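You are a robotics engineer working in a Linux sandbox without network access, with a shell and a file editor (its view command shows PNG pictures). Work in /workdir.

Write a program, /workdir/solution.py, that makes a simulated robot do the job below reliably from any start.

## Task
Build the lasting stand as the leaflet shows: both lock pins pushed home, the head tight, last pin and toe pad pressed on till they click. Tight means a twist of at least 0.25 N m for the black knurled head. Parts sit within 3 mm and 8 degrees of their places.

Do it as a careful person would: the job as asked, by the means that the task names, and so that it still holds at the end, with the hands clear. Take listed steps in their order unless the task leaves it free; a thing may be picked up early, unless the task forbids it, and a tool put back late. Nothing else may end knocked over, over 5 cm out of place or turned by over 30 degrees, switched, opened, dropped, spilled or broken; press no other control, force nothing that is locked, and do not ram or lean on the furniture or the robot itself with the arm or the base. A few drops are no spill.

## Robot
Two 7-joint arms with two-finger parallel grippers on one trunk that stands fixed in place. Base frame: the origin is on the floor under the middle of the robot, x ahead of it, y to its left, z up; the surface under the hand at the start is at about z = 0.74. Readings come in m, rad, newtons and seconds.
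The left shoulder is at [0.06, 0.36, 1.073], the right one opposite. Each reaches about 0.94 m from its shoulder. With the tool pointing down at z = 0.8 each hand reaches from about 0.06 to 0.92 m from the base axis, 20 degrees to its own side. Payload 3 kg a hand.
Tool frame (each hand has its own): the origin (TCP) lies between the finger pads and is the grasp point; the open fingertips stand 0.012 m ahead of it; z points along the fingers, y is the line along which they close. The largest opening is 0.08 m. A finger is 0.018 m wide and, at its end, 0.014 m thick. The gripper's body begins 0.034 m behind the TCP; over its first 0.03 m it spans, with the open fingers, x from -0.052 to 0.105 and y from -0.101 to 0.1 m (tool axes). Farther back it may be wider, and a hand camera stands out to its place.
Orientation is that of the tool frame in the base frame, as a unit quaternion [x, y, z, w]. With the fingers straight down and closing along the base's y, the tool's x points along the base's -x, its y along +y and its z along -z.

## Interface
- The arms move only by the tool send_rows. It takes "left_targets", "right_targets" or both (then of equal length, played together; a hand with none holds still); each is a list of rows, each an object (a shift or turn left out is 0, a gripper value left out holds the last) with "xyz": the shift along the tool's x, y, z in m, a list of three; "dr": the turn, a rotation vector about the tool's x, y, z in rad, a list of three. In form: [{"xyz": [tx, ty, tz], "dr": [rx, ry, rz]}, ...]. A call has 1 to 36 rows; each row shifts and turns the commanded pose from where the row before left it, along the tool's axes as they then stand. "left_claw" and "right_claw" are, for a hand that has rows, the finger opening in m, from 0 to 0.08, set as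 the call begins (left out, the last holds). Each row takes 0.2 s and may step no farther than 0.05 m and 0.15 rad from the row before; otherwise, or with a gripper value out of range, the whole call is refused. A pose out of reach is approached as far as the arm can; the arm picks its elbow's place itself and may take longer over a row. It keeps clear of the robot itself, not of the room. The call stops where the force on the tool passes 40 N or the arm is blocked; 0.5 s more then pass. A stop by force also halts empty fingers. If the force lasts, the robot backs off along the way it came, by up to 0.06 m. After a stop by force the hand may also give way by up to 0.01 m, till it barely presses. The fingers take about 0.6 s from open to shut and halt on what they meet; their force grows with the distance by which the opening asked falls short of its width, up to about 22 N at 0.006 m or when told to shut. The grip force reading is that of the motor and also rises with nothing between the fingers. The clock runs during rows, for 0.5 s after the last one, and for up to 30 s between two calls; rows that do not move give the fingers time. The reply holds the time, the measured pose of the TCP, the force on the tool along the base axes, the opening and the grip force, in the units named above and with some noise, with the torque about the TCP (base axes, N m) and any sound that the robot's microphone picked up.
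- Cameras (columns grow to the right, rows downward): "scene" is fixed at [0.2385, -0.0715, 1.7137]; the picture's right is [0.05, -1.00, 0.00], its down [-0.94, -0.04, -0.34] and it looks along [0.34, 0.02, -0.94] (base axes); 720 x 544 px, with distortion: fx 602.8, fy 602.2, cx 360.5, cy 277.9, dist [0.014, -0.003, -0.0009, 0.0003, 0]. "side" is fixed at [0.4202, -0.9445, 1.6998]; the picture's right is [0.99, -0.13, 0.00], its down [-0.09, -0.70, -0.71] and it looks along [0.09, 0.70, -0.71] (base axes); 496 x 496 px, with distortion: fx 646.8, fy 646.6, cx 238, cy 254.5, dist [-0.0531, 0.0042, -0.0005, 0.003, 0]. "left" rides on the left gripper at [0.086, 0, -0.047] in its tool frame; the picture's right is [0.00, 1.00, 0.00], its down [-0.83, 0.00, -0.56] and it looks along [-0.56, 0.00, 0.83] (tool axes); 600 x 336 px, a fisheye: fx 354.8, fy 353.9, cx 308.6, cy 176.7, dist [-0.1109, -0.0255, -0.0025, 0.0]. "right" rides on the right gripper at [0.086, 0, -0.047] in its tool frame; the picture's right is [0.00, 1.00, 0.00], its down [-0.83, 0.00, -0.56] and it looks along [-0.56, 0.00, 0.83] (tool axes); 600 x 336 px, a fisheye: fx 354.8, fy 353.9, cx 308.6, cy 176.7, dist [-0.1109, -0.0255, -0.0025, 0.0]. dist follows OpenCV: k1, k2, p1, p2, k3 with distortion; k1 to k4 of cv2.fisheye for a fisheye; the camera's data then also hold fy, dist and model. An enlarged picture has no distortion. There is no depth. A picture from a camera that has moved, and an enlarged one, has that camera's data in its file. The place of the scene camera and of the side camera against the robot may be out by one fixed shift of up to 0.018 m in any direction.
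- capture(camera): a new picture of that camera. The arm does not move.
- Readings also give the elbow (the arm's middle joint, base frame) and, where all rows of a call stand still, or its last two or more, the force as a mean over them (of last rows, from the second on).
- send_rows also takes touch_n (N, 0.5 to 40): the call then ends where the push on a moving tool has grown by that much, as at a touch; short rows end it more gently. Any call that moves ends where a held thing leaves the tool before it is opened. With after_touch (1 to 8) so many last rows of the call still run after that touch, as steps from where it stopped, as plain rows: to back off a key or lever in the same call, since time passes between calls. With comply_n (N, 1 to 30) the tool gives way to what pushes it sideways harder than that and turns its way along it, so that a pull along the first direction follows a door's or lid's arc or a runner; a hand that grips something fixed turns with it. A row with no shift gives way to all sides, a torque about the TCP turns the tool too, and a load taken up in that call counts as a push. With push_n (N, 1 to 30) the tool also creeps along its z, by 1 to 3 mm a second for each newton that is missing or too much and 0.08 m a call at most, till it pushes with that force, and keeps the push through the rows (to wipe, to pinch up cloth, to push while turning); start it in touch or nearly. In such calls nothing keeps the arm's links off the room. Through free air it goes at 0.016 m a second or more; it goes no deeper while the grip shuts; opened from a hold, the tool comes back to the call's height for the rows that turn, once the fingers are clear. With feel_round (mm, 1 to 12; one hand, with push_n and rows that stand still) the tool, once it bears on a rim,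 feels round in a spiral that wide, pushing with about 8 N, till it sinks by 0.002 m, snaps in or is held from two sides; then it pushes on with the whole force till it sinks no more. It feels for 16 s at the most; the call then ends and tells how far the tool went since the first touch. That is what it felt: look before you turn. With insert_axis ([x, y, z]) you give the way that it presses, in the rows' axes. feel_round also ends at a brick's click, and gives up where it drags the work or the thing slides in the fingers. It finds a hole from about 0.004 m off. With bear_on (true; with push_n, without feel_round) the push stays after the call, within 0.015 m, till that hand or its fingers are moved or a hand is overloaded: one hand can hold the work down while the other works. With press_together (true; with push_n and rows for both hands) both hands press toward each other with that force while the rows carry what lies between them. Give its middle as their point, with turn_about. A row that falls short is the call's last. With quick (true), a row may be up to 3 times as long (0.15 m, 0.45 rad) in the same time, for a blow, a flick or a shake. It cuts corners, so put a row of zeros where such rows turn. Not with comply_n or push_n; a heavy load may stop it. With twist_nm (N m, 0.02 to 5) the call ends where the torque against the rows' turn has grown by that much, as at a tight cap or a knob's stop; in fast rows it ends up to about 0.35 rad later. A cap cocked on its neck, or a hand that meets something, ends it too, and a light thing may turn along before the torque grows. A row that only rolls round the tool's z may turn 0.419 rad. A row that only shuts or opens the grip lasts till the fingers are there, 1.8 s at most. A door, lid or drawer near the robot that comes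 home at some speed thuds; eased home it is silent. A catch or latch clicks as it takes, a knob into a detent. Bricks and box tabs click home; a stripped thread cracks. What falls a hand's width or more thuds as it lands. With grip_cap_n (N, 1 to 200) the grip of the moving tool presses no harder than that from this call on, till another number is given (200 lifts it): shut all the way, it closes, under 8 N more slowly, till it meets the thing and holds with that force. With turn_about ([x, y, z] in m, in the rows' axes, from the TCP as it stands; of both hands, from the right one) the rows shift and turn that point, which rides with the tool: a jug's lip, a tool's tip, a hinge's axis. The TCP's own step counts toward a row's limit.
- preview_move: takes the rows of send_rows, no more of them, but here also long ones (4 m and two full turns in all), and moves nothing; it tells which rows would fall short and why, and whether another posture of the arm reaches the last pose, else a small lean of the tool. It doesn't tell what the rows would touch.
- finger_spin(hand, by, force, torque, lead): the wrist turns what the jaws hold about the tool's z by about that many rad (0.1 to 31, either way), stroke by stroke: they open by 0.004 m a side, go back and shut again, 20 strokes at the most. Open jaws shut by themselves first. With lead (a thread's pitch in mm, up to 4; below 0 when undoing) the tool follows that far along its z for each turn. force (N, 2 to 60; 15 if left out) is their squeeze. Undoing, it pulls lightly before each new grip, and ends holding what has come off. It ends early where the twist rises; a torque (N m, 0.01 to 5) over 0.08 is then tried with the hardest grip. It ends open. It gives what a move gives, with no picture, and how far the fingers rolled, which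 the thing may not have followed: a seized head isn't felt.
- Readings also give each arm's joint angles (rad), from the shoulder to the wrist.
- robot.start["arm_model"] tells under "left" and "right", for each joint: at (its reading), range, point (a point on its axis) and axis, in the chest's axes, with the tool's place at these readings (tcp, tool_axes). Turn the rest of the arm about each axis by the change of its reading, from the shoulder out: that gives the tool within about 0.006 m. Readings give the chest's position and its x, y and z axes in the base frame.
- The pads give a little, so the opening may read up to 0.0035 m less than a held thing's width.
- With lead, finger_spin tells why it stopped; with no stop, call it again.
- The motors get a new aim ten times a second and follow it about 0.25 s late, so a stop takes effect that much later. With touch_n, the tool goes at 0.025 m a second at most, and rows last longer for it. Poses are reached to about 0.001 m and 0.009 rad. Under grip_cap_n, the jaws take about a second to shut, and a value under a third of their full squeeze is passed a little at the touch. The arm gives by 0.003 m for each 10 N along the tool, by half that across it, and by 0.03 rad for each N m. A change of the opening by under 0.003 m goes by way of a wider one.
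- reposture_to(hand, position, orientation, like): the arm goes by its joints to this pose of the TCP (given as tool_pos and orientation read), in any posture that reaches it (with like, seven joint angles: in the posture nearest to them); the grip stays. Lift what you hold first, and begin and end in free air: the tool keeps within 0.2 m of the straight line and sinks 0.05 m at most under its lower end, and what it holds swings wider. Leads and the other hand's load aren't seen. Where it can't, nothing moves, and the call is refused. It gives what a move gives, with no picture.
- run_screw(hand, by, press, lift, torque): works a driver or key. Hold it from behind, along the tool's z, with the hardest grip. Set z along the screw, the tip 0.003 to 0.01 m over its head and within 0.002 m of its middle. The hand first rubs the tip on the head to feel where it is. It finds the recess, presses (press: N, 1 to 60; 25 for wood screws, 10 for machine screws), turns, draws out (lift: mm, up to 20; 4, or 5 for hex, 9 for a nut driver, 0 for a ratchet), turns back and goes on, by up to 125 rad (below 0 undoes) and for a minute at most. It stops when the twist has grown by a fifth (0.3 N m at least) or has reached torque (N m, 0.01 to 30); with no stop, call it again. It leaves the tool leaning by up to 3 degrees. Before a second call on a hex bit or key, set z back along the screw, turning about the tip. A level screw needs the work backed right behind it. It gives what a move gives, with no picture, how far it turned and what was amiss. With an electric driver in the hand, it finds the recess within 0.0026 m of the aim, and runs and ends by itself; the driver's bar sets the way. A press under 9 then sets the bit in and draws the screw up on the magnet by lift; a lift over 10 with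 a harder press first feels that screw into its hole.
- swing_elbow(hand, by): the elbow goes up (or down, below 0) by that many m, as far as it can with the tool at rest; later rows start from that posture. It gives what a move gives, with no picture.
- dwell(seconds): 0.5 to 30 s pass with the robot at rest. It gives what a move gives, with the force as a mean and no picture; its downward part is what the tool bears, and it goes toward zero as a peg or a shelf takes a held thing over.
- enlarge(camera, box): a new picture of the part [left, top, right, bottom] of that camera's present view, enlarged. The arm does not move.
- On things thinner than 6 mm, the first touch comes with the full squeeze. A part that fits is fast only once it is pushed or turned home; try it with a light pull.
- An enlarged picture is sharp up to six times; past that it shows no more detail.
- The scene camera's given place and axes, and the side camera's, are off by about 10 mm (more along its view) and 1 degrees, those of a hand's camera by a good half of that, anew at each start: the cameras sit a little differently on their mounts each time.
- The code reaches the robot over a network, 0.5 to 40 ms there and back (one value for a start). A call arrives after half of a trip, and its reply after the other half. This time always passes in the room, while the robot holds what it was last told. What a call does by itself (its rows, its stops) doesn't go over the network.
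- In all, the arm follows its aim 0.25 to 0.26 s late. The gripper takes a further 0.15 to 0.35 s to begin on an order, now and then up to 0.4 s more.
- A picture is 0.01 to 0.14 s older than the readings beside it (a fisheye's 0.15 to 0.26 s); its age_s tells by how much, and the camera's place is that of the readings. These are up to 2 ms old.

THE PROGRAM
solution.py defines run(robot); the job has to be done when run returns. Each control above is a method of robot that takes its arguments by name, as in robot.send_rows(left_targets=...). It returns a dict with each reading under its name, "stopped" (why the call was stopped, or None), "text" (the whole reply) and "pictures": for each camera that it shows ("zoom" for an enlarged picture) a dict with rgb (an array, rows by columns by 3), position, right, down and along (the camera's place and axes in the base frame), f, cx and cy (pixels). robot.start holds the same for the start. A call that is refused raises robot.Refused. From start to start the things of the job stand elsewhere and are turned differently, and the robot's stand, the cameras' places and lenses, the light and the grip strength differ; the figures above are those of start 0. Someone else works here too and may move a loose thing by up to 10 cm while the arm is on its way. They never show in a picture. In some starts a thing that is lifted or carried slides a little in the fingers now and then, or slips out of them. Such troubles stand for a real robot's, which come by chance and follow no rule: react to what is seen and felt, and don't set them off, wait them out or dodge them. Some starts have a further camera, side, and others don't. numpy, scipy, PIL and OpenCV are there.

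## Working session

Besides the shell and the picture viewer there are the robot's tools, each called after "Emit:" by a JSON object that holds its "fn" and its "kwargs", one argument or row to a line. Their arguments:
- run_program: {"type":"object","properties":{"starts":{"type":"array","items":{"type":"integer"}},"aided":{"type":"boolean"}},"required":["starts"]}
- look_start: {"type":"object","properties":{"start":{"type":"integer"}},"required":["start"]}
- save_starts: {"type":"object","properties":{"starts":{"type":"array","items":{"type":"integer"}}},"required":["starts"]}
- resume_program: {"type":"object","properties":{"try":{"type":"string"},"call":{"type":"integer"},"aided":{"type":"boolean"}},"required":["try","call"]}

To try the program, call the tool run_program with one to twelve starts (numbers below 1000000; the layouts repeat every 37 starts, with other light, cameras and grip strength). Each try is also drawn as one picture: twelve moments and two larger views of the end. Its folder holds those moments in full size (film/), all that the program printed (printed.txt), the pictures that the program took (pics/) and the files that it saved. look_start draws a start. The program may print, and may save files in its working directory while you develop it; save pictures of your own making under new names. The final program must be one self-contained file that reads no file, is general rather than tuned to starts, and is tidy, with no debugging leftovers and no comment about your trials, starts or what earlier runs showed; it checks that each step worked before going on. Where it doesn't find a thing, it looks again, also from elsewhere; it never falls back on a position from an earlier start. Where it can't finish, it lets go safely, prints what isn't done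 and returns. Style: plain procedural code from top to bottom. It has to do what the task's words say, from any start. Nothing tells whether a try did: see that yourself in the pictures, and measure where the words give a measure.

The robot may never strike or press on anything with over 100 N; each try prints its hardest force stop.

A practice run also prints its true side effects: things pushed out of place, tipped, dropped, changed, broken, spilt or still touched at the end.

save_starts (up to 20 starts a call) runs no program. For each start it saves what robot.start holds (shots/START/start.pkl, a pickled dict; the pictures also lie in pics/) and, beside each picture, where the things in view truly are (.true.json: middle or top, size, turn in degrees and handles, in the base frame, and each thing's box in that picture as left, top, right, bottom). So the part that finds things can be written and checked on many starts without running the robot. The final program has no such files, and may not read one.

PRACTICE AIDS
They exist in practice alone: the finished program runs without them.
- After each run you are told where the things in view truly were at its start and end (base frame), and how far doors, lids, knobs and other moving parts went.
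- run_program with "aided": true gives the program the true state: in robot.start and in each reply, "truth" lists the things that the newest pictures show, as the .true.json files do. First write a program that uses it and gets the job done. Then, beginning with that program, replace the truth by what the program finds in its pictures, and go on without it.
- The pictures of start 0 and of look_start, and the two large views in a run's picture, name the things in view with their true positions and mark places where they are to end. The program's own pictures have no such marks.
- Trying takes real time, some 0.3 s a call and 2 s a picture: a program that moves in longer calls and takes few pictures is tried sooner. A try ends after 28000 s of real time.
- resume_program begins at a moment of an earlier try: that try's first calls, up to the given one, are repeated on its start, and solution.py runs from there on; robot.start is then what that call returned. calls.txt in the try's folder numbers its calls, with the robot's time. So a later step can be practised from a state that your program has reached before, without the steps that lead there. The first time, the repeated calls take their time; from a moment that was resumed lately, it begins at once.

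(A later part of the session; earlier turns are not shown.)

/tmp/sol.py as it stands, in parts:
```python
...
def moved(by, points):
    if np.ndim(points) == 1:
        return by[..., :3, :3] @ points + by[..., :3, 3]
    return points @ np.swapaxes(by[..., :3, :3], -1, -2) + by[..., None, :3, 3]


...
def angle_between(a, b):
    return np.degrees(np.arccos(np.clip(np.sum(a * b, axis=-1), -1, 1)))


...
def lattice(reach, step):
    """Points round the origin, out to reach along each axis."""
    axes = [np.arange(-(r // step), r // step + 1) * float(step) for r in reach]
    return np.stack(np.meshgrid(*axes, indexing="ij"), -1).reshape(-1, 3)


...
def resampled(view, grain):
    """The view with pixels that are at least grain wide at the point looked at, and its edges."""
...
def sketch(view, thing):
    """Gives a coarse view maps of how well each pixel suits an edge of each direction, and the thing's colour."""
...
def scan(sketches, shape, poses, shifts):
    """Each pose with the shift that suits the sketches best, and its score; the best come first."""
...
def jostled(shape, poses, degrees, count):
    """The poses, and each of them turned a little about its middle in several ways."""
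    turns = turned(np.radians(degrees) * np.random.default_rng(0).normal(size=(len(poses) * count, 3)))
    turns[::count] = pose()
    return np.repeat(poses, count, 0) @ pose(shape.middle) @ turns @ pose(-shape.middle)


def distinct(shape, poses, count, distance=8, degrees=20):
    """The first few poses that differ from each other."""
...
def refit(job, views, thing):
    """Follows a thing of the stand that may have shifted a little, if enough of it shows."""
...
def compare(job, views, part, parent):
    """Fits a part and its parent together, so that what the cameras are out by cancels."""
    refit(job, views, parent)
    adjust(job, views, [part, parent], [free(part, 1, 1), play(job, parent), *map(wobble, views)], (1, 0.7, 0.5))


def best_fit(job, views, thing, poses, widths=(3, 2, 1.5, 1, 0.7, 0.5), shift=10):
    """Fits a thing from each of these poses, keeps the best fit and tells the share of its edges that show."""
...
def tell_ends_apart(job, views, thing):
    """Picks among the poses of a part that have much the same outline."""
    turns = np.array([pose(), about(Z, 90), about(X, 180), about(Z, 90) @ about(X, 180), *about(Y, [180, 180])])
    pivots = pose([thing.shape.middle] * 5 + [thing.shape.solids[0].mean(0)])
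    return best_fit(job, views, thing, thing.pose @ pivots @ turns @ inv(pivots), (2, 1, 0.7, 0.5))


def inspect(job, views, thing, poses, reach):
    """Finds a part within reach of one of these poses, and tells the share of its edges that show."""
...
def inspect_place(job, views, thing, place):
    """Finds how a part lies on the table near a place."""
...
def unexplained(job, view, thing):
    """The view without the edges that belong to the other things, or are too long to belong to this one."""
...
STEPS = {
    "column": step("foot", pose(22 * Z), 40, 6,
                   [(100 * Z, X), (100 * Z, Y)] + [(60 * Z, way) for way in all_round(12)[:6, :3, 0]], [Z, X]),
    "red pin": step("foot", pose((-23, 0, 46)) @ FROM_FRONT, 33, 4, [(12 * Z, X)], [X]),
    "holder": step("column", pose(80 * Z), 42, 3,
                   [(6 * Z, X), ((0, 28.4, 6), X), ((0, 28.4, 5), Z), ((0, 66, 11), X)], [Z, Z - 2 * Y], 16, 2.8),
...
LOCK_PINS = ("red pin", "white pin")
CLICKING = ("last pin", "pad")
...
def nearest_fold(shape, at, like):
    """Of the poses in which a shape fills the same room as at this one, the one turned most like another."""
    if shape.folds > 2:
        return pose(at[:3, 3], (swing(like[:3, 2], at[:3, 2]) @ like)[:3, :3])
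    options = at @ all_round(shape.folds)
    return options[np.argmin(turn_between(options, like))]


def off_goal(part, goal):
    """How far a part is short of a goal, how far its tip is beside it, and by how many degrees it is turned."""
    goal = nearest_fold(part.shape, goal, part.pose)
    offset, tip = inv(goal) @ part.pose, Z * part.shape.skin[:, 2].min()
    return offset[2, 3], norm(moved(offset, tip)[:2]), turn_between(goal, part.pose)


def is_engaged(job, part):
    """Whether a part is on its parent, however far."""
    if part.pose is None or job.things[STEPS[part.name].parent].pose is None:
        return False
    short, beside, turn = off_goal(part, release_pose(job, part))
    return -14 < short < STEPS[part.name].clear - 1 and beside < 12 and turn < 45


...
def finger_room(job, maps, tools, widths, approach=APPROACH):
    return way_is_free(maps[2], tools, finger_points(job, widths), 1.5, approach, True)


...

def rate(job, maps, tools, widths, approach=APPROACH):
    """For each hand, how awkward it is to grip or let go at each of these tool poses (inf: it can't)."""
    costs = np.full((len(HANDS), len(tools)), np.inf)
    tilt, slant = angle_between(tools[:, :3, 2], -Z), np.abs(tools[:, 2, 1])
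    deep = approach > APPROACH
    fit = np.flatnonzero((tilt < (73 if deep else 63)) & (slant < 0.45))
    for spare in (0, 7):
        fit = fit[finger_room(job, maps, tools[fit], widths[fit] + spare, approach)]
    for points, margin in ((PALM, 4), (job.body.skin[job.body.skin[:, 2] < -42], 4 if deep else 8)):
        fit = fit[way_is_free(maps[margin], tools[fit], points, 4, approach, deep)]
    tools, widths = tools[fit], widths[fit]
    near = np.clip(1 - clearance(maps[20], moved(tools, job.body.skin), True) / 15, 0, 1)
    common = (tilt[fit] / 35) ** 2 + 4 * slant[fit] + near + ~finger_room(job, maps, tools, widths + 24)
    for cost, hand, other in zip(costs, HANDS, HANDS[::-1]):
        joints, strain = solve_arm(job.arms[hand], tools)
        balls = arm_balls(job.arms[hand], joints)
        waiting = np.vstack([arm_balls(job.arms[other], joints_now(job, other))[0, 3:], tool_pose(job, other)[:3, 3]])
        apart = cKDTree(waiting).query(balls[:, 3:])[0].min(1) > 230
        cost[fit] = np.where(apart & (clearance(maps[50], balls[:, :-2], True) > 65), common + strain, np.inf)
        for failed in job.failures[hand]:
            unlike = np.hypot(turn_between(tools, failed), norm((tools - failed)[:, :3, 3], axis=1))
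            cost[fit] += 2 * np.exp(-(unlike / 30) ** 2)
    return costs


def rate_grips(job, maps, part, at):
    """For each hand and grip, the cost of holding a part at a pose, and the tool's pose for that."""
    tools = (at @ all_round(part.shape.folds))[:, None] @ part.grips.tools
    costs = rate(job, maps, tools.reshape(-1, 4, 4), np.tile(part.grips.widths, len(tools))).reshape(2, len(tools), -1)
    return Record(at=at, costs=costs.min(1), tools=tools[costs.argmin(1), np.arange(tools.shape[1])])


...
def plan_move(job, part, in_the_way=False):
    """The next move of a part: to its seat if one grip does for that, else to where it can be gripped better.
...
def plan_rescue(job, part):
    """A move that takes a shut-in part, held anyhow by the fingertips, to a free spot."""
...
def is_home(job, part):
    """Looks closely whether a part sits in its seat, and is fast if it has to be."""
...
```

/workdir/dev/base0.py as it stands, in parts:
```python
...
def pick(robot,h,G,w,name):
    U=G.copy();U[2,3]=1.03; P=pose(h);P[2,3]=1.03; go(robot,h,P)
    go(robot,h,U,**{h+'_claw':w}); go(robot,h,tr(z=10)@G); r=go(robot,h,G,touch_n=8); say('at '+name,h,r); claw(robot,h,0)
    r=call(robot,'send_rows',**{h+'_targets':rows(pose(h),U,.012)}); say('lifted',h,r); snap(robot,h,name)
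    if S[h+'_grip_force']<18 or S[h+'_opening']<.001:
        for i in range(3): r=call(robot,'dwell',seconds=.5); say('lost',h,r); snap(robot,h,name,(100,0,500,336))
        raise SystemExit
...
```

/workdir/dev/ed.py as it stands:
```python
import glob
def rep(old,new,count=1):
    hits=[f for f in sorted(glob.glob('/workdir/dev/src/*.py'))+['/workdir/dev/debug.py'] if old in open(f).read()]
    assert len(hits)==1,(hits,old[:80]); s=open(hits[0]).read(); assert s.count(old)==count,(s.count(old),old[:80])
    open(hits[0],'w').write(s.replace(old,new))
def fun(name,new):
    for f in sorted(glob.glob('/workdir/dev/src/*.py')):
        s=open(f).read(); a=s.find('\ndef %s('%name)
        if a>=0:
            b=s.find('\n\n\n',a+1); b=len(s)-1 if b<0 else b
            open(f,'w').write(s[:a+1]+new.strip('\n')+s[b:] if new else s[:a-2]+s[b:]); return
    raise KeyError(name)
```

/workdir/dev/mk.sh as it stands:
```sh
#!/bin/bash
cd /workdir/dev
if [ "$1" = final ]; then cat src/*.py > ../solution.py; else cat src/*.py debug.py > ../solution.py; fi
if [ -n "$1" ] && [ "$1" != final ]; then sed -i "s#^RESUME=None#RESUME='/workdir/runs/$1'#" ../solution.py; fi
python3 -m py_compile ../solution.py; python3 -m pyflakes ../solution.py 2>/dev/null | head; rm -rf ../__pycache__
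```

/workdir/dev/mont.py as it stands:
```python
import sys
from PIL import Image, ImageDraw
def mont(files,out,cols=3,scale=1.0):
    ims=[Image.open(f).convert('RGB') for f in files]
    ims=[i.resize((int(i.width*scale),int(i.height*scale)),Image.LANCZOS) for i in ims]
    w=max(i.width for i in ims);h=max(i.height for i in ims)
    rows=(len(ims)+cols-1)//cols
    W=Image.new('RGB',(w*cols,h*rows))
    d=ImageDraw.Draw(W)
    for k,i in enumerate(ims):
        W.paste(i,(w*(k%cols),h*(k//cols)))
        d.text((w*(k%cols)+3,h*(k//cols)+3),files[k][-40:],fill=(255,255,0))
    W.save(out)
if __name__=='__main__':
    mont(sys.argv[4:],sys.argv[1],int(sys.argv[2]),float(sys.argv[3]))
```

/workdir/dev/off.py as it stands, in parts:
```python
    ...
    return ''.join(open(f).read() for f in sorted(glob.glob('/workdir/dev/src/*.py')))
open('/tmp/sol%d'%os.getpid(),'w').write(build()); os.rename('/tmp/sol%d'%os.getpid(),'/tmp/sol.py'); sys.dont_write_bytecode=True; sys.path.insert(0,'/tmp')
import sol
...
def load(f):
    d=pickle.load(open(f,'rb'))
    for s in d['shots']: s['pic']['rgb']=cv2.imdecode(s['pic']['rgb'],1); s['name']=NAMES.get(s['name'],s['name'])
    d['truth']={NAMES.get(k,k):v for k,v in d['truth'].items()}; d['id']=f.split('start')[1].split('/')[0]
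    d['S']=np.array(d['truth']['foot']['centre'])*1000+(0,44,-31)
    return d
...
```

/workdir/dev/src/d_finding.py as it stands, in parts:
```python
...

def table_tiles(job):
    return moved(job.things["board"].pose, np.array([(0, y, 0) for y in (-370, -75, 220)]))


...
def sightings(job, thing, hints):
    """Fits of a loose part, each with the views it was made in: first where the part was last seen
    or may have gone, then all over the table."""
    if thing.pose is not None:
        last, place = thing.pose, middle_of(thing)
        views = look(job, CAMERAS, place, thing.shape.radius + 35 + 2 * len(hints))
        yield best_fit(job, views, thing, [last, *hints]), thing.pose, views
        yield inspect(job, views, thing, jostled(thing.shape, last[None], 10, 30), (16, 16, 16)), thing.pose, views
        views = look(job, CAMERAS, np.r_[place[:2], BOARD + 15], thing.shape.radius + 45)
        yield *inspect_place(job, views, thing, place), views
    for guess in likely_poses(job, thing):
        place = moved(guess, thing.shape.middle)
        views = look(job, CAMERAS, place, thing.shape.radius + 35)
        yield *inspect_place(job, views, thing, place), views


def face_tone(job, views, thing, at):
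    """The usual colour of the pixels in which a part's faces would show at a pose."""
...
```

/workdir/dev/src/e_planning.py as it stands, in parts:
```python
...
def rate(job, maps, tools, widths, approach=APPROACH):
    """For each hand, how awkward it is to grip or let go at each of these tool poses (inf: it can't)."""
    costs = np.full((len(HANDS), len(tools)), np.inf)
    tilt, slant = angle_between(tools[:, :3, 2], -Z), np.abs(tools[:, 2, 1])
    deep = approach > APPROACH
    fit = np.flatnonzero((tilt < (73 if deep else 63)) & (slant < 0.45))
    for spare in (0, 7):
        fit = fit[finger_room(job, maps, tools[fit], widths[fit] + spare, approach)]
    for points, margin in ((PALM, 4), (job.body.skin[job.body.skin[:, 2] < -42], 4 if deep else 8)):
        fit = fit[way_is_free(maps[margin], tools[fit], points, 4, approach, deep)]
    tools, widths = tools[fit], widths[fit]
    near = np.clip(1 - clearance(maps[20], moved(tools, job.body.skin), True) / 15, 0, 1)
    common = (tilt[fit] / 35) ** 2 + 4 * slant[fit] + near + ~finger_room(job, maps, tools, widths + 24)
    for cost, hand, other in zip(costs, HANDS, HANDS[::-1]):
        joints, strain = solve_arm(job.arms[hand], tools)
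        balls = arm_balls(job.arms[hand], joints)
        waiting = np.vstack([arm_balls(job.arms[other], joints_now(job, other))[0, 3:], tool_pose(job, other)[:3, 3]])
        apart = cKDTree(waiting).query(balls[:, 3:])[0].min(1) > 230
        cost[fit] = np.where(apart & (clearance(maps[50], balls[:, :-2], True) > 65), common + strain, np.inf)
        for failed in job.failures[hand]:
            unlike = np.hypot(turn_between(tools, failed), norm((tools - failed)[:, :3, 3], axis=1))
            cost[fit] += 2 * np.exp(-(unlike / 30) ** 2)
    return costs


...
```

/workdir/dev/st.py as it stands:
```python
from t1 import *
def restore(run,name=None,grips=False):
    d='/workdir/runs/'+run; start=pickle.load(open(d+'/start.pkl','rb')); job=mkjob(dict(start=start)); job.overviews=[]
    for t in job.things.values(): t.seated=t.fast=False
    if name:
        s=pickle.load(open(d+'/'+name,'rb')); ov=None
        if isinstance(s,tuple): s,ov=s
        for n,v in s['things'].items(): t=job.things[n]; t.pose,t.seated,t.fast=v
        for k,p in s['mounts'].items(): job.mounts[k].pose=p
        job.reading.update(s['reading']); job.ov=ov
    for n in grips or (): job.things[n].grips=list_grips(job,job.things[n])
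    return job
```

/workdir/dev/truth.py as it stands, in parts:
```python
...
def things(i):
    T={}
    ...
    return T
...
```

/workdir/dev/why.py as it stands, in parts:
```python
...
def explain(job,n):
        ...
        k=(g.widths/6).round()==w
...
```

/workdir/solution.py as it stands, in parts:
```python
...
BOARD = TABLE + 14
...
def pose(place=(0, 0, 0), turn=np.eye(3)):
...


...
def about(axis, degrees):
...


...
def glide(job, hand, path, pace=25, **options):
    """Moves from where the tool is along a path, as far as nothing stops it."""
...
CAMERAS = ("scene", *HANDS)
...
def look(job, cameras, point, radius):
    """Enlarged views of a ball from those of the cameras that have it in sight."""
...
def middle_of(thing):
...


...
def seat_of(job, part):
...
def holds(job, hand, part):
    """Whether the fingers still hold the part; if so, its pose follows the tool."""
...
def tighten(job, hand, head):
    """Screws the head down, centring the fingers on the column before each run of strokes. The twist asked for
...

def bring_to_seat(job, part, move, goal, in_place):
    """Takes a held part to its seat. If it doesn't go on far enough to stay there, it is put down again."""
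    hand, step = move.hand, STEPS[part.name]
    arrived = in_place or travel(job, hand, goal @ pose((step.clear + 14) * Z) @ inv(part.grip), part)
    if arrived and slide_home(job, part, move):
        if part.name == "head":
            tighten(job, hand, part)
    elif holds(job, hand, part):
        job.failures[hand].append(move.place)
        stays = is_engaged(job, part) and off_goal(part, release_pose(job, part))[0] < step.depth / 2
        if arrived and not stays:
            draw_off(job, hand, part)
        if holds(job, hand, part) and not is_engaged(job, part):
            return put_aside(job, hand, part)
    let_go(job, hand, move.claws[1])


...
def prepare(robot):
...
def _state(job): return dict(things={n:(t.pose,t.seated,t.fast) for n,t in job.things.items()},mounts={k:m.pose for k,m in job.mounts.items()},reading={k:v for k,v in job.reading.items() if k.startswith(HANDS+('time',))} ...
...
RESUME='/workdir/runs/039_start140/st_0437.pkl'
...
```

```bash
cd /workdir; cut -c1-260 runs/044_start140/log.txt; t=$(awk '{print $1; exit}' runs/044_start140/log.txt); grep -B6 -A6 " $t\.[0-9] s" runs/044_start140/calls.txt; grep -h "sank\|feel\|felt" runs/042_*/log.txt | cut -c1-330 | head -8; for d in runs/03[346]_* runs/042_*; do grep -A12 "PLAN head.*seat" $d/log.txt | grep -E "held|send_r" | sed -E 's/.*off (\[[^]]*\]).*/\1/; s/.*send_r . ([0-9.]*) (.{0,60}).*/<\1>/' | tr -s ' ' | tr '\n' ' '; echo; done
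```

```text
  583      send_r r  stopped in row 1 (right hand): the force on the tool passed its limit at 40 N (the readings are from after the stop); the commanded pose is now the me F [-1.7  1.4  0.9] op 21.9 
380 574.0 s send_rows
381 576.4 s send_rows
382 579.5 s send_rows
383 581.5 s send_rows
384 581.5 s capture
385 582.4 s send_rows
386 583.4 s send_rows
387 584.3 s send_rows
388 586.7 s send_rows
389 590.0 s send_rows
390 592.1 s send_rows
391 592.2 s capture
392 593.1 s send_rows
  442      send_r r  stopped in row 6 (right hand): it sank and bears again, or is held from two sides; the commanded pose is now the measured one F [ 0.1  0.1 -2. ] op 36.7 
  212      send_r l  stopped in row 6 (left hand): it sank and bears again, or is held from two sides; the commanded pose is now the measured one F [-1.2  0.3  0. ] op 21.1 
  524      send_r r  stopped in row 6 (right hand): it sank and bears again, or is held from two sides; the commanded pose is now the measured one F [-0.9  0.3 -2.5] op 37.3 
  204      send_r l  stopped in row 6 (left hand): it sank and bears again, or is held from two sides; the commanded pose is now the measured one F [-0.5 -1.  -0.1] op 20.8 
  405      send_r l  stopped in row 6 (left hand): it sank and bears again, or is held from two sides; the commanded pose is now the measured one F [-0.6 -0.3  0. ] op 38.0 
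  629      send_r l  stopped in row 6 (left hand): it sank and bears again, or is held from two sides; the commanded pose is now the measured one F [-0.6  0.1 -2.3] op 37.0 
  228      send_r l  stopped in row 6 (left hand): it sank and bears again, or is held from two sides; the commanded pose is now the measured one F [-1.5  1.3  1.2] op 20.7 
  722      send_r l  stopped in row 6 (left hand): it sank and bears again, or is held from two sides; the commanded pose is now the measured one F [-0.6 -0.8 -2.3] op 37.4 
[18.5 0.5 1. ] [9.3 0.9 0.4] <4.00> [5.2 1.2 0.4] <> [-0.2 1.6 1. ] 
[21.3 2.6 0.7] [9. 2.4 0.9] [7.3 0.5 0. ] <4.00> [5.6 0.4 0.1] <> [-0.1 1.7 0.6] 
[19.6 0.6 1.2] [9.7 0.6 0.2] <4.00> [5.6 0.5 0.2] <> [0.2 2. 1.1] 
[22.8 1.4 0.6] [8.2 0.7 0.6] <4.00> [5.2 0.2 0.4] <> [-0.2 0.9 0.6] 
[19.9 0.8 0.8] [8.1 0.9 0.6] <4.00> [5.9 0.8 0.2] <> [0.3 1.7 1. ] 
[19.5 0.4 1.2] [9.1 0. 0.1] <4.00> [5.9 0.6 0.2] <> [0.3 1.1 0.7] 
[18.6 1. 1.3] [8.8 1.1 1.1] [9.5 0.6 0.4] <4.00> [4.7 0.5 0.9] <> [-0.2 0.9 0.6] 
[22.8 1.4 0.7] [8.1 0.8 0.7] <4.00> [5.3 0.7 0.2] <> [-0.2 1.5 1.1] 

[20.9 0.4 0.6] [8.4 1. 0.1] <4.00> [5.9 0.8 0.4] <> [0.5 2.1 1.1] 
[19.3 2.2 0.8] [8.7 1. 0.3] <4.00> [5.5 0.8 0.3] <> [0. 1.8 1. ] 
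[18.5 1.6 0.8] [8.6 1.1 0.7] [8.4 0.7 0.3] <4.00> [5.3 0.2 0.4] <> [-0.1 1.7 1. ] 
[18. 1.4 0.5] [7.2 0.7 0.3] <4.00> [5.2 0.3 0.4] <> [-0.1 2.3 1.1] 
[18.2 0.3 1.2] [8.6 0.3 0.4] <4.00> [5.7 0.1 0.3] <> [0.3 1.1 0.5] 
[17.8 0.6 0.9] [8.6 0.2 0.3] <4.00> [5. 0.7 0.3] <> [-0.2 1.8 0.9] 
[20.4 2.2 1.8] [7.4 1.1 0.2] [9.2 0.4 0.1] <4.00> [5.4 0.4 0.1] <> [-0.1 1.9 0.9] 
[21. 0.6 1.6] [8.4 1.5 0.4] [7.9 0.1 0.2] <4.00> [5.3 1.7 0.3] <> [-0.4 0.7 0.3] 
[19.3 3.4 0.4] [10.6 1. 0.3] <4.00> [5.4 1. 0.1] <> [-0.3 1.5 0.6] 
[22.1 2.9 1.4] [9.3 0.1 0.3] <4.00> [5.7 1. 0.3] <> [0.1 2. 0.9] 
[20. 0.9 1.9] [8.3 1.1 0. ] [7.6 0.7 0.1] <4.00> [5.5 0.5 0.1] <> [0.2 1.7 0.5] 
[19.4 1.3 0.3] [7.9 1.1 0.5] [9.1 0.5 0.2] <4.00> [5.6 1.1 0.1] <> [-0. 1.5 0.9] 
[18.3 3.1 0.2] [8.2 0.4 0.1] <4.00> [5. 0.5 0.2] <> [-0.5 2.3 1.5] 
[20.8 1.2 1. ] [8.8 0.2 0.2] <4.00> [5.9 1.1 0.2] <> [0.6 2.2 1.1] 
<>  479 held sh 0.83 slid [-1.1 -0.1 -0.7] [ 0. 0. -0.] off F [-0.2 -0.1 -2.3] <3> [19.1 2.5 0.7] [8.5 1. 0.1] [8.3 0.2 0. ] <4.00> [6.2 0.9 0.2] <> [0.2 1.1 0.3] 
[17. 2.2 1.4] [8.8 0.4 0.1] <4.00> [5.4 0.5 0.4] <> [0. 2.6 1.1] 
[19.5 1.5 0.7] [8.4 0.6 0.5] <4.00> [5.6 0.5 0.3] <> [0.2 1.8 1. ] 
[20.5 0.9 0.9] [7.9 1.3 0.6] [8. 0.1 0.1] <4.00> [5.7 0.3 0.5] <> [0.2 2.3 1.1] 
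[20.5 1.6 0.6] [7.9 0.5 0.1] <4.00> [6. 1.5 0.3] <> [0.2 2.5 1.1] 
[20.4 1.5 0.5] [8.2 0.3 0.3] <4.00> [5.4 0.2 0.1] <> [0.1 1.3 0.2] 
[21.4 1.8 0.5] [7.5 0.6 0.4] <4.00> [5.4 0.4 0.1] <> [0. 2.1 0.9] 
[19.3 4.7 0.6] [9.7 0.4 0.2] <4.00> [6. 1.2 0.1] <> [0.4 2.3 1.2] 
[19. 0.6 0.7] [9.8 0.3 0.3] <4.00> [5.4 0.2 0.4] <> [-0.3 0.7 0.4] 
[17.6 0.2 0.4] [8.3 0.5 0.4] <4.00> [5.6 0.3 0.3] <> [0.2 1.5 0.8] 
[10.5 3.4 0.8] [9.1 0.8 0.4] <4.00> [5.5 0.1 0.6] <> [-0.2 0.3 0.1] 

[19. 0.9 0.7] [8.5 0.8 0.3] <4.00> [5.6 0.9 0.1] <> [0.2 2.6 1.3] 
[20.3 4.2 0.6] [10.4 0.4 0.4] <4.00> [6.2 1.1 0.5] <> [0.3 1.9 0.9] 
[20.3 2.8 0.8] [8.5 1.3 0.3] [8.5 0.6 0.3] <4.00> [5.6 0.5 0.3] <> [0.1 2.2 0.8] 
[19.8 1.1 0.2] [7.9 0.6 0.4] <4.00> [5.5 0.4 0.2] <> [0.6 3.5 1.6] 
[20.5 1. 0.6] [8.3 0.6 0.1] <4.00> [5.8 0.9 0.1] <> [0.3 2.5 1.1] 
```

```bash
cd /workdir/dev; cat > e6.py <<'EOF'
from ed import *
rep('''def bring_to_seat(job, part, move, goal, in_place):''','''def lower_toe(job, hand, arm):
    """Lets the arm sag into its play on the column while it is still held, so that it doesn't drop when let go."""
    sagged = arm.pose @ pose((0, -1.5, 1)) @ about(X, 4.3 - np.degrees(arm.pose[2, 1]))
    glide(job, hand, [sagged @ inv(arm.grip)], 0.5, rests=2, touch_n=8)
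    holds(job, hand, arm)


def bring_to_seat(job, part, move, goal, in_place):''')
rep('''            tighten(job, hand, part)
''','''            tighten(job, hand, part)
        elif part.name == "arm":
            lower_toe(job, hand, part)
''')
EOF
python3 e6.py; ./mk.sh 042_start162/st_0369.pkl; cat >> ../solution.py <<'EOF'
def _go(robot):
    now=dict(robot.start); robot.start.update(pickle.load(open(os.path.dirname(RESUME)+'/start.pkl','rb'))); job=prepare(robot); job.reading.update(now); s=pickle.load(open(RESUME,'rb'))
    for n,v in s['things'].items(): t=job.things[n]; t.pose,t.seated,t.fast=v
    for k,p in s['mounts'].items(): job.mounts[k].pose=p
    a=job.things['arm']; a.pose=seat_of(job,a); place=np.r_[middle_of(a)[:2],BOARD+70]
    V=look(job,CAMERAS,place,a.shape.radius+110)
    pickle.dump((_state(job),V),open('heap.pkl','wb'))
EOF
```

```text
(no output)
```

Emit:
{"fn": "resume_program", "kwargs": {
  "try": "042_start162",
  "call": 330
}}

```text
start 162: the program ran to its end; ended at 437 s after 3 calls; force stops 0; side effects: none; picture: runs/046_start162/film.png
truly, at the start (base frame, m): steel column middle [0.734, 0.174, 0.823], turned 120.0 degrees; red lock pin middle [0.525, -0.07, 0.765], turned -90.0 degrees; yellow tack holder middle [0.572, 0.473, 0.765], turned -9.0 degrees; brass height ring middle [0.529, 0.315, 0.76], turned -10.0 degrees; blue toe arm middle [0.749, -0.029, 0.775], turned -89.0 degrees; square toe post middle [0.69, -0.08, 0.801], turned -90.0 degrees; white lock pin middle [0.52, -0.14, 0.765], turned -90.0 degrees; black knurled head middle [0.627, -0.123, 0.77], turned -55.0 degrees; steel last pin middle [0.69, -0.18, 0.792], turned -90.0 degrees; rubber toe pad middle [0.772,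 -0.221, 0.757], turned 138.0 degrees; black heel top piece middle [0.707, -0.307, 0.759], turned 0.0 degrees; green cast foot middle [0.625, 0.121, 0.785], turned -90.0 degrees; orange heel lift middle [0.703, -0.388, 0.758], turned 0.0 degrees; stand kit board middle [0.605, 0.12, 0.759], turned -90.0 degrees; left-foot cork filler middle [0.814, -0.306, 0.757], turned 0.0 degrees; cream heel lift middle [0.783, -0.388, 0.758], turned 0.0 degrees
truly, at the end (base frame, m): steel column middle [0.622, 0.164, 0.845], turned 91.0 degrees; red lock pin middle [0.597, 0.163, 0.799], turned -88.0 degrees; yellow tack holder middle [0.622, 0.201, 0.865], turned -89.0 degrees; brass height ring middle [0.622, 0.164, 0.873], turned 134.0 degrees; blue toe arm middle [0.672, 0.11, 0.842], turned -68.0 degrees; square toe post middle [0.69, -0.08, 0.801], turned -90.0 degrees; white lock pin middle [0.52, -0.14, 0.765], turned -90.0 degrees; black knurled head middle [0.627, -0.123, 0.77], turned -55.0 degrees; steel last pin middle [0.69, -0.18, 0.792], turned -90.0 degrees; rubber toe pad middle [0.772, -0.221, 0.757], turned 138.0 degrees; orange heel lift middle [0.703, -0.388, 0.758], turned 0.0 degrees; black heel top piece middle [0.707, -0.307, 0.759], turned 0.0 degrees
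```

```bash
cd /workdir/dev; export OMP_NUM_THREADS=1 OPENBLAS_NUM_THREADS=1; cat > t14.py <<'EOF'
from st import *
job=restore('042_start162','st_0369.pkl'); s,V=pickle.load(open('/workdir/runs/046_start162/heap.pkl','rb')); job.reading.update(s['reading'])
print([(v.camera,v.grain,v.rgb.shape) for v in V])
def heap(job,thing,place,seed):
    shape=thing.shape; grain=1.5+shape.radius/50
    sketches=[sketch(unexplained(job,resampled(v,grain),thing),thing) for v in V]
    poses=pose(place,Rotation.random(600,seed).as_matrix())@pose(-shape.middle)
    poses,_=scan(sketches,shape,poses,lattice((100,100,70),3*grain))
    for degrees,count in ((12,40),(7,20),(4,10)):
        poses,sc=scan(sketches,shape,jostled(shape,distinct(shape,poses,count),degrees,20),lattice((12,12,12),grain))
    inspect(job,V,thing,distinct(shape,poses,5),(8,8,8))
    return tell_ends_apart(job,V,thing)
for n in sys.argv[1:]:
  t=job.things[n]; P=t.pose
  for seed in range(4 if n=='arm' else 2):
    t0=time.time(); place=V[0].point if n=='arm' else np.r_[moved(P,t.shape.middle)[:2]+(-30,50 if n in('head','post') else -40),BOARD+70]
    sh=heap(job,t,place,seed); print(n,seed,'%.2f'%sh,middle_of(t),middle_of(t)-moved(P,t.shape.middle),t.pose[2,:3],'%.0fs'%(time.time()-t0),flush=True)
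    if n=='arm' and sh>.6: pickle.dump(t.pose,open('/tmp/armpose.pkl','wb'))
  t.pose=P
EOF
timeout 550 python3 t14.py arm holder > /tmp/a.txt & timeout 550 python3 t14.py post head ring > /tmp/b.txt; wait; cat /tmp/a.txt /tmp/b.txt
```

```text
[('scene', np.float64(0.7752899403652704), (546, 720, 3)), ('left', np.float64(0.7641059454562634), (600, 600, 3)), ('right', np.float64(0.7866855895502566), (600, 600, 3))]
arm 0 0.43 [658.81  90.49 855.3 ] [-90.2  119.54  80.14] [-0.1   0.87  0.48] 4s
arm 1 0.80 [671.82 109.75 842.13] [-77.2  138.8   66.97] [-0.46  0.75  0.48] 5s
arm 2 0.80 [671.82 109.75 842.13] [-77.2  138.8   66.97] [-0.46  0.75  0.48] 5s
arm 3 0.42 [669.39  84.66 833.28] [-79.63 113.7   58.12] [-0.1   0.87  0.47] 5s
holder 0 0.77 [621.78 201.34 866.19] [-3.28 -1.37  0.83] [ 0.01 -0.07  1.  ] 7s
holder 1 0.77 [621.81 201.35 866.17] [-3.26 -1.37  0.82] [ 0.01 -0.07  1.  ] 7s
[('scene', np.float64(0.7752899403652704), (546, 720, 3)), ('left', np.float64(0.7641059454562634), (600, 600, 3)), ('right', np.float64(0.7866855895502566), (600, 600, 3))]
post 0 0.35 [ 573.73 -102.96  896.11] [-116.59  -22.88   94.14] [ 0.46 -0.84  0.29] 6s
post 1 0.36 [570.88 -98.44 903.49] [-119.44  -18.37  101.52] [-0.45  0.82  0.35] 7s
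head 0 0.68 [ 626.79 -123.31  770.77] [-0.36 -0.03  0.22] [-0.01  0.01  1.  ] 12s
head 1 0.68 [ 626.78 -123.31  770.77] [-0.37 -0.03  0.22] [0.   0.01 1.  ] 12s
ring 0 0.00 [703.56 139.56 727.62] [  78.83  -26.09 -146.01] [-0.56  0.77 -0.3 ] 14s
ring 1 0.26 [704.95  63.18 758.46] [  80.22 -102.47 -115.17] [-0.39 -0.53 -0.75] 14s
```

```bash
cd /workdir/dev; export OMP_NUM_THREADS=1 OPENBLAS_NUM_THREADS=1; sed -i 's/Rotation.random(600,seed)/Rotation.random(int(40*shape.radius),seed)/; s/((12,40),(7,20),(4,10))/((10,100),(6,40),(3,20))/' t14.py; timeout 550 python3 t14.py arm holder > /tmp/a.txt & timeout 550 python3 t14.py post head "red pin" > /tmp/b.txt; wait; cat /tmp/a.txt /tmp/b.txt; python3 - <<'EOF'
from st import *
job=restore('042_start162','st_0369.pkl',['arm']); a=job.things['arm']; a.pose=pickle.load(open('/tmp/armpose.pkl','rb'))
print(is_engaged(job,a)); m=plan_move(job,a); print(m and (m.hand,m.seating,m.width,(inv(a.pose)@m.pick)[:3,3],angle_between(m.pick[:3,2],-Z),angle_between(m.place[:3,2],-Z)))
m=plan_rescue(job,a); print(m and (m.hand,m.seating,m.width,(inv(a.pose)@m.pick)[:3,3],angle_between(m.pick[:3,2],-Z)))
EOF
```

```text
[('scene', np.float64(0.7752899403652704), (546, 720, 3)), ('left', np.float64(0.7641059454562634), (600, 600, 3)), ('right', np.float64(0.7866855895502566), (600, 600, 3))]
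arm 0 0.45 [673.79 102.69 834.35] [-75.22 131.74  59.18] [-0.39  0.79  0.47] 18s
arm 1 0.69 [673.65 108.68 837.62] [-75.36 137.73  62.46] [-0.47  0.75  0.47] 17s
arm 2 0.31 [652.58  89.42 823.4 ] [-96.43 118.47  48.24] [ 0.11  0.87 -0.47] 14s
arm 3 0.69 [673.65 108.68 837.62] [-75.36 137.73  62.45] [-0.47  0.75  0.47] 14s
holder 0 0.61 [634.   204.33 866.37] [8.94 1.61 1.01] [-0.02 -0.08  1.  ] 15s
holder 1 0.56 [636.66 205.83 865.98] [11.59  3.12  0.62] [-0.03 -0.07  1.  ] 15s
[('scene', np.float64(0.7752899403652704), (546, 720, 3)), ('left', np.float64(0.7641059454562634), (600, 600, 3)), ('right', np.float64(0.7866855895502566), (600, 600, 3))]
post 0 0.37 [647.9   70.74 881.2 ] [-42.42 150.82  79.23] [-0.47  0.1   0.87] 18s
post 1 0.37 [647.9   70.74 881.2 ] [-42.42 150.82  79.23] [-0.47  0.1   0.87] 19s
head 0 0.68 [ 626.77 -123.29  770.79] [-0.39 -0.01  0.25] [-0.    0.01  1.  ] 16s
head 1 0.68 [ 626.82 -123.3   770.79] [-0.34 -0.02  0.24] [0.01 0.   1.  ] 16s
red pin 0 0.02 [494.42 191.27 751.14] [-111.54   26.04  -48.72] [0.22 0.98 0.  ] 16s
red pin 1 0.37 [462.33 165.49 741.63] [-143.63    0.26  -58.22] [-0.95 -0.31 -0.06] 16s
False
None
None
```

```bash
cd /workdir/dev; export OMP_NUM_THREADS=1 OPENBLAS_NUM_THREADS=1; python3 - <<'EOF'
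from why import *
import inspect as I
job=restore('042_start162','st_0369.pkl',['arm']); a=job.things['arm']; a.pose=pickle.load(open('/tmp/armpose.pkl','rb'))
explain(job,'arm')
src=open('/tmp/sol.py').read(); i=src.index('def rate('); j=src.index('def rate_grips')
exec(src[i:j].replace('slant < 0.45','slant < 0.6'),vars(sol))
m=plan_move(job,a); print(m and (m.hand,m.seating,m.width,(inv(a.pose)@m.pick)[:3,3],angle_between(m.pick[:3,2],-Z),angle_between(m.place[:3,2],-Z),m.pick[2,1]))
EOF
```

```text
arm [ 12.77  -7.15 128.21] [-0.25  0.62  0.75] [ 0.85 -0.23  0.47] ideal 7.1899302554943
  w 24.0 [2882, 0, 0, 0, 0, 0, [0, 0]] [2882, 1255, 1255, 1255, 1172, 1087, [851, 504]] best inf 0 [  0. -47.  29.] [ 0.  0. -1.] st inf se 0.0 lev 11.2 weak 5.5
  w 36.0 [860, 0, 0, 0, 0, 0, [0, 0]] [860, 602, 602, 602, 602, 602, [520, 502]] best inf 0 [   5. -150.   50.] [ 0.  0. -1.] st inf se 0.0 lev inf weak 5.6
('left', True, np.float64(22.0), array([ -0.  , -30.17,  21.49]), np.float64(38.48306797244108), np.float64(29.968372646624566), np.float64(-0.4670776364380108))
```

```bash
cd /workdir/dev; cat > e7.py <<'EOF'
from ed import *
rep("(slant < 0.45))","(slant < 0.7))")
rep("""    common = (tilt[fit] / 35) ** 2 + 4 * slant[fit] + near + ~finger_room(job, maps, tools, widths + 24)
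""","""    leaning = (tilt / 35) ** 2 + 4 * slant + 10 * (slant > 0.45)
    common = leaning[fit] + near + ~finger_room(job, maps, tools, widths + 24)
""")
rep('''def table_tiles(job):''','''def inspect_around(job, thing, place):
    """Finds a part that has come to rest anyhow near a place, on or against something; gives the close views too."""
    shape, grain, place = thing.shape, 1.5 + thing.shape.radius / 50, np.r_[place[:2], BOARD + 70]
    views = look(job, CAMERAS, place, shape.radius + 110)
    sketches = [sketch(unexplained(job, resampled(view, grain), thing), thing) for view in views]
    poses = pose(place, Rotation.random(600).as_matrix()) @ pose(-shape.middle)
    poses, _ = scan(sketches, shape, poses, lattice((100, 100, 70), 3 * grain))
    for degrees, count in ((12, 40), (7, 20), (4, 10)):
        poses = jostled(shape, distinct(shape, poses, count), degrees, 20)
        poses, _ = scan(sketches, shape, poses, lattice((12, 12, 12), grain))
    views = look(job, CAMERAS, moved(poses[0], shape.middle), shape.radius + 45)
    inspect(job, views, thing, distinct(shape, poses, 5), (8, 8, 8))
    share = tell_ends_apart(job, views, thing)
    return share * (share > 0.55), thing.pose, views


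def table_tiles(job):''')
rep('''    or may have gone, then all over the table."""
    if thing.pose is not None:
        last, place = thing.pose, middle_of(thing)
''','''    or may have gone, then all over the table, and then in any pose round where it was."""
    last = thing.pose
    if last is not None:
        place = middle_of(thing)
''')
rep('''        views = look(job, CAMERAS, place, thing.shape.radius + 35)
        yield *inspect_place(job, views, thing, place), views
''','''        views = look(job, CAMERAS, place, thing.shape.radius + 35)
        yield *inspect_place(job, views, thing, place), views
    if last is not None:
        yield inspect_around(job, thing, moved(last, thing.shape.middle))
''')
EOF
python3 e7.py; python3 - <<'EOF'
from st import *
job=restore('042_start162','st_0369.pkl'); s=pickle.load(open('/workdir/runs/042_start162/st_0369.pkl','rb'))
s['things']['arm']=(seat_of(job,job.things['arm']),False,False); pickle.dump(s,open('/workdir/runs/042_start162/st_0429.pkl','wb'))
EOF
touch STOP_lastpin; ./mk.sh 042_start162/st_0429.pkl
```

```text
(no output)
```

Emit:
{"fn": "resume_program", "kwargs": {
  "try": "042_start162",
  "call": 330
}}

```text
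start 162: the program ran to its end; ended at 785 s after 168 calls; force stops 0; side effects: none; picture: runs/047_start162/film.png
truly, at the start (base frame, m): steel column middle [0.734, 0.174, 0.823], turned 120.0 degrees; red lock pin middle [0.525, -0.07, 0.765], turned -90.0 degrees; yellow tack holder middle [0.572, 0.473, 0.765], turned -9.0 degrees; brass height ring middle [0.529, 0.315, 0.76], turned -10.0 degrees; blue toe arm middle [0.749, -0.029, 0.775], turned -89.0 degrees; square toe post middle [0.69, -0.08, 0.801], turned -90.0 degrees; white lock pin middle [0.52, -0.14, 0.765], turned -90.0 degrees; black knurled head middle [0.627, -0.123, 0.77], turned -55.0 degrees; steel last pin middle [0.69, -0.18, 0.792], turned -90.0 degrees; rubber toe pad middle [0.772, -0.221, 0.757], turned 138.0 degrees; black heel top piece middle [0.707, -0.307, 0.759], turned 0.0 degrees; green cast foot middle [0.625, 0.121, 0.785], turned -90.0 degrees; orange heel lift middle [0.703, -0.388, 0.758], turned 0.0 degrees; stand kit board middle [0.605, 0.12, 0.759], turned -90.0 degrees; left-foot cork filler middle [0.814, -0.306, 0.757], turned 0.0 degrees; cream heel lift middle [0.783, -0.388, 0.758], turned 0.0 degrees
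truly, at the end (base frame, m): steel column middle [0.622, 0.164, 0.845], turned 92.0 degrees; red lock pin middle [0.597, 0.163, 0.799], turned -89.0 degrees; yellow tack holder middle [0.621, 0.2, 0.867], turned -88.0 degrees; brass height ring middle [0.622, 0.163, 0.872], turned 134.0 degrees; blue toe arm middle [0.624, 0.091, 0.898], turned -89.0 degrees; square toe post middle [0.69, -0.08, 0.801], turned -90.0 degrees; white lock pin middle [0.52, -0.14, 0.765], turned -90.0 degrees; black knurled head middle [0.622, 0.163, 0.916], turned -81.0 degrees; steel last pin middle [0.69, -0.18, 0.792], turned -90.0 degrees; rubber toe pad middle [0.773, -0.221, 0.757], turned 138.0 degrees; orange heel lift middle [0.703, -0.388, 0.758], turned 0.0 degrees; black heel top piece middle [0.707, -0.307, 0.759], turned 0.0 degrees
```

```bash
cd /workdir/dev; python3 lg.py 047_start162 | cut -c1-1200; cd ../runs/042_start159; ls v_*insp*post* v_*insp*lastpin* v_*pickpad* | head -40
```

```text
== 047_start162 NOT HOME arm [0 0 0] 16|inspect arm 12 [0 -74 145]|inspect arm 16 [66 -27 30]|inspect arm 15 [51 -90 36]|inspect arm 12 [36 -159 21]|inspect arm 16 [105 -30 15]|inspect arm 22 [102 63 18]|inspect arm 07 [111 111 21]|
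429 arm left [0 -30.2 21.5] w22 38>-30:88 78[49.9 1.1 0.3]|91 76[24 0.7 0.4]|l 2.00 |92 78[17.6 1.5 0.9]|l 2.33 |l 2.33 |l 2.33 |l 2.33 |l 2.33 |l 2.33 |l 2.33 |l 2.33 |l 2.33 |l 2.33 |l 2.33 |l 2.33 |87 79[16.2 1.4 3.8]|l 2.67 |94 77[1 1.4 0.6]|HOME arm [2.2 0.2 3.7] 95|R [0.5 1.4 2.6] 44|
564 head left [0 0 19] w37 -1>-0:85 70[18.1 1.2 0.8]|87 80[8.8 0.2 0.5]|l 4.00 |87 82[5.7 0.9 0.1]|l sank|89 81[0.3 1.9 1]|finger l None op 57.3 19.90|finger l None op 57.7 15.71|finger l TIGHT op 57.2 3.58|HOME head [0.2 0.8 0.4] 87|R [0.7 1.9 2.9] 43|
v_0048_insp10lastpin.jpg
v_0048_insp11lastpin.jpg
v_0048_insp12lastpin.jpg
v_0048_insp13lastpin.jpg
v_0048_insp14lastpin.jpg
v_0048_insp1lastpin.jpg
v_0048_insp2lastpin.jpg
v_0048_insp3lastpin.jpg
v_0048_insp4lastpin.jpg
v_0048_insp5lastpin.jpg
v_0048_insp6lastpin.jpg
v_0048_insp7lastpin.jpg
v_0048_insp8lastpin.jpg
v_0048_insp9lastpin.jpg
v_0274_pickpad.jpg
v_0358_insp15post.jpg
v_0358_insp16post.jpg
v_0358_insp17post.jpg
v_0358_insp18post.jpg
v_0358_insp19post.jpg
v_0358_insp20post.jpg
v_0358_insp21post.jpg
v_0398_pickpad.jpg
v_0449_insp22post.jpg
v_0449_insp23post.jpg
v_0449_insp24post.jpg
v_0449_insp25post.jpg
v_0449_insp26post.jpg
v_0449_insp27post.jpg
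v_0449_insp28post.jpg
```

```bash
cd /workdir/runs/042_start159; python3 ../../dev/mont.py /tmp/m.jpg 1 0.7 v_0048_insp1lastpin.jpg v_0048_insp8lastpin.jpg v_0358_insp15post.jpg v_0398_pickpad.jpg; awk '($1+0>=240 && $1+0<=449)' log.txt | grep -v inspect | cut -c1-150
```

```text
  240 locate red pin [-18  -1  46] z[-1.  0. -0.] 0.75
  240 HOME red pin [0.6 1.  2.2] 0.83 False real 687
  240 PLAN pad right DOWN [-4.1  0.  20.3] w56 -20>-20 [16. 16.]
  274   pick False 0.27 op 72.10 gf 0.00
  282 locate pad [  91 -171    7] z[-0.  0.  1.] 0.78
  282 PLAN pad right DOWN [-3.1  0.  20.6] w56 -15>-15 [16. 16.]
  282 PLAN post left DOWN [-9.9  0.  52.8] w14 -45>45 [16. 16.]
  282   CLEARING pad post
  331   pick True 0.87 op 13.70 gf 35.60
  338   held sh 0.82  slid [-0.7  0.1  1.2] [-0. -0.  0.] off  F [ 0.9 -0.2 -1.1]
  342      send_r l 3 stopped in row 9 (left hand) F [-0.7 -0.7  0.1] op 13.7 
  355      repost l  None F [-0.1  0.1 -0.1] op 29.3 
  358 locate post [-131 -136    8] z[-1.  0. -0.] 0.60
  358 PLAN pad right DOWN [-3.1  0.  20.6] w56 -15>-15 [16. 16.]
  396      send_r r 6 stopped in row 11 (right han F [ 0.1 -0.2  0.6] op 71.9 
  398   pick False 0.85 op 71.90 gf 0.00
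  404      repost r  None F [ 0.5 -0.3 -0.4] op 71.9 
  407 locate pad [  89 -171    9] z[-0. -0.  1.] 0.74
  407 PLAN pad right DOWN [ 3.9 -0.  15.8] w56 10>10 [16. 16.]
  428   pick True 0.88 op 55.20 gf 35.80
  433   held sh 0.84  slid [ 0.6 -0.2 -0.6] [ 0.  0. -0.] off  F [-0.8  0.1  0.1]
  437      send_r r 3 stopped in row 8 (right hand F [ 0.2 -0.2 -0.1] op 55.2 
  449 locate pad [ -80 -216   10] z[-0. -0.  1.] 0.71
  449 fixture leaflet 0.87 [1022.   160.1]
  449 locate last pin [  65 -346   39] z[0. 0. 1.] 0.63
  449 locate post [-131 -136    8] z[-1.  0.  0.] 0.00
  449 locate holder [-58 222  11] z[-0. -0.  1.] 0.73
  449 PLAN holder left seat [-0.  29.2 15. ] w24 6>5 [16. 16.]
```

View /tmp/m.jpg

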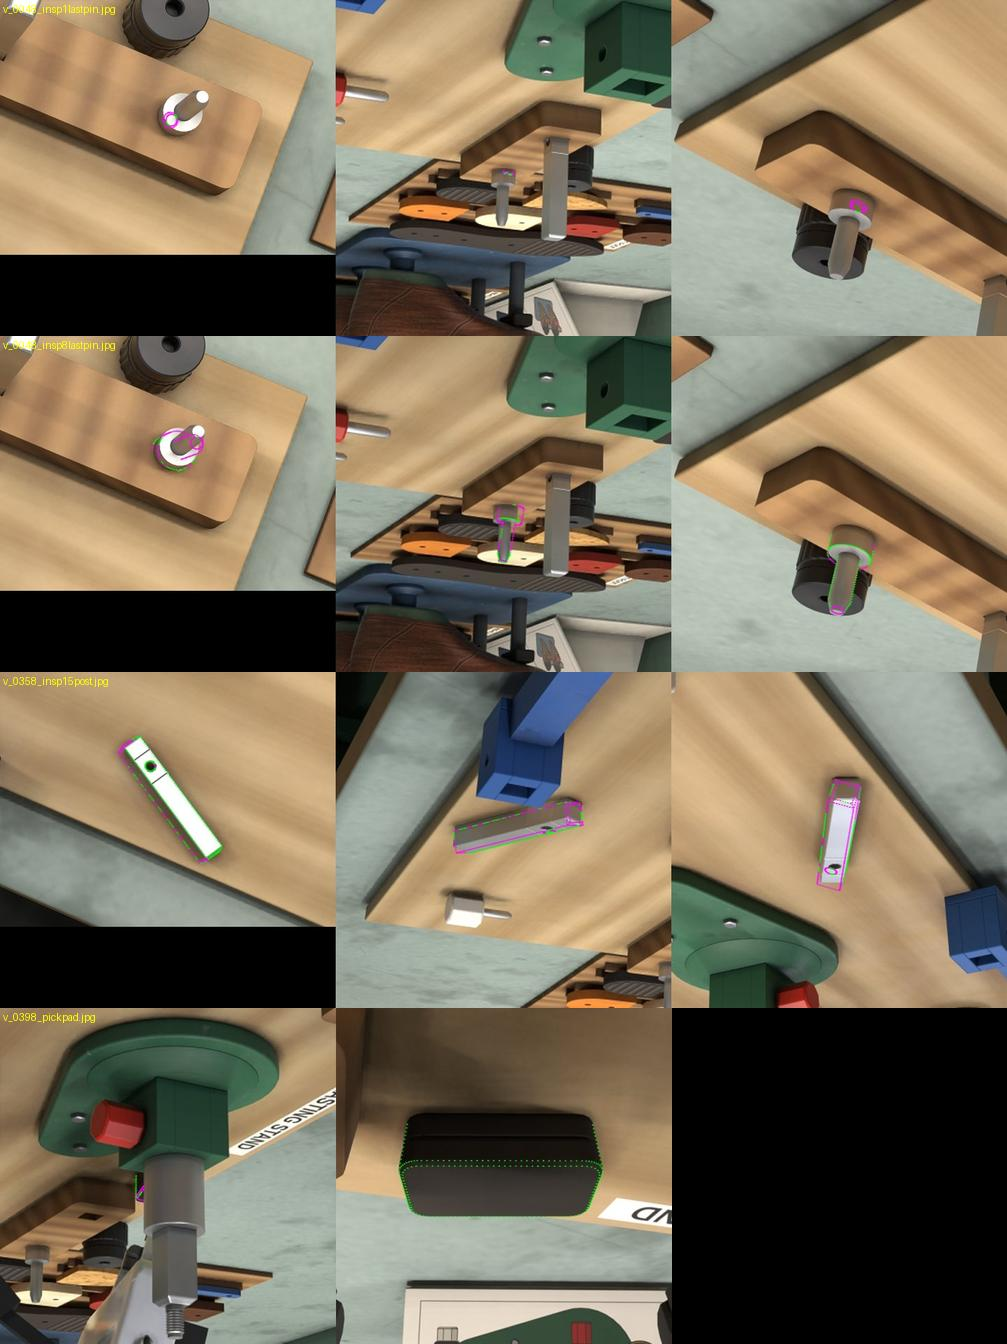

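```bash
cd /workdir/dev; cat > e8.py <<'EOF'
from ed import *
fun('is_home','''def is_home(job, part):
    """Looks closely whether a part sits in its seat, and is fast if it has to be."""
    if not is_engaged(job, part):
        return False
    parent = job.things[STEPS[part.name].parent]
    views = look(job, CAMERAS, part.pose[:3, 3], 50 + part.shape.radius / 2)
    if part.name in LOCK_PINS:
        crept_out = part.pose @ pose(np.outer(np.arange(0, 17, 4), Z))
        shown = refit(job, views, parent) > 0.4 and best_fit(job, views, part, crept_out) > 0.55
    else:
        shown = refit(job, views, part) > 0.35
    if not shown:
        return False
    compare(job, views, part, parent)
    if part.shape.folds == 2:
        part.pose = nearest_fold(part.shape, part.pose, seat_of(job, part))
    short, beside, turn = off_goal(part, seat_of(job, part))
    fast = part.fast or part.name not in ("head", *CLICKING)
    return fast and short < STEPS[part.name].slack and beside < 6 and turn < 8
''')
EOF
python3 e8.py; rm STOP_*; ./mk.sh; for p in "red pin" "white pin" column holder ring arm head "last pin" post pad; do echo -n "$p: "; grep -h " HOME $p" ../runs/03[346]_*/log.txt ../runs/042_*/log.txt | grep -v NOT | sed -E 's/.*\] ([0-9.]+) .*/\1/' | sort -n | head -8 | tr '\n' ' '; echo; done
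```

```text
red pin: 0.78 0.78 0.79 0.79 0.79 0.79 0.79 0.79 
white pin: 0.75 0.75 0.75 0.76 0.76 0.76 0.76 0.76 
column: 0.84 0.84 0.85 0.85 0.85 0.85 0.85 0.85 
holder: 0.85 0.85 0.86 0.86 0.86 0.87 0.87 0.87 
ring: 0.86 0.86 0.87 0.87 0.87 0.87 0.87 0.87 
arm: 0.65 0.67 0.71 0.72 0.91 0.92 0.92 0.93 
head: 0.82 0.83 0.84 0.84 0.84 0.84 0.84 0.85 
last pin: 0.84 0.85 0.85 0.85 0.85 0.85 0.87 0.87 
post: 0.78 0.82 0.82 0.82 0.83 0.83 0.83 0.83 
pad: 0.82 0.84 0.85 0.85 0.85 0.86 0.87 0.87 
```

```bash
cd /workdir/dev; python3 -c "
from ed import *
rep('shown = refit(job, views, part) > 0.35','shown = refit(job, views, part) > 0.5')"; ./mk.sh; cp -r src src_048
```

```text
(no output)
```

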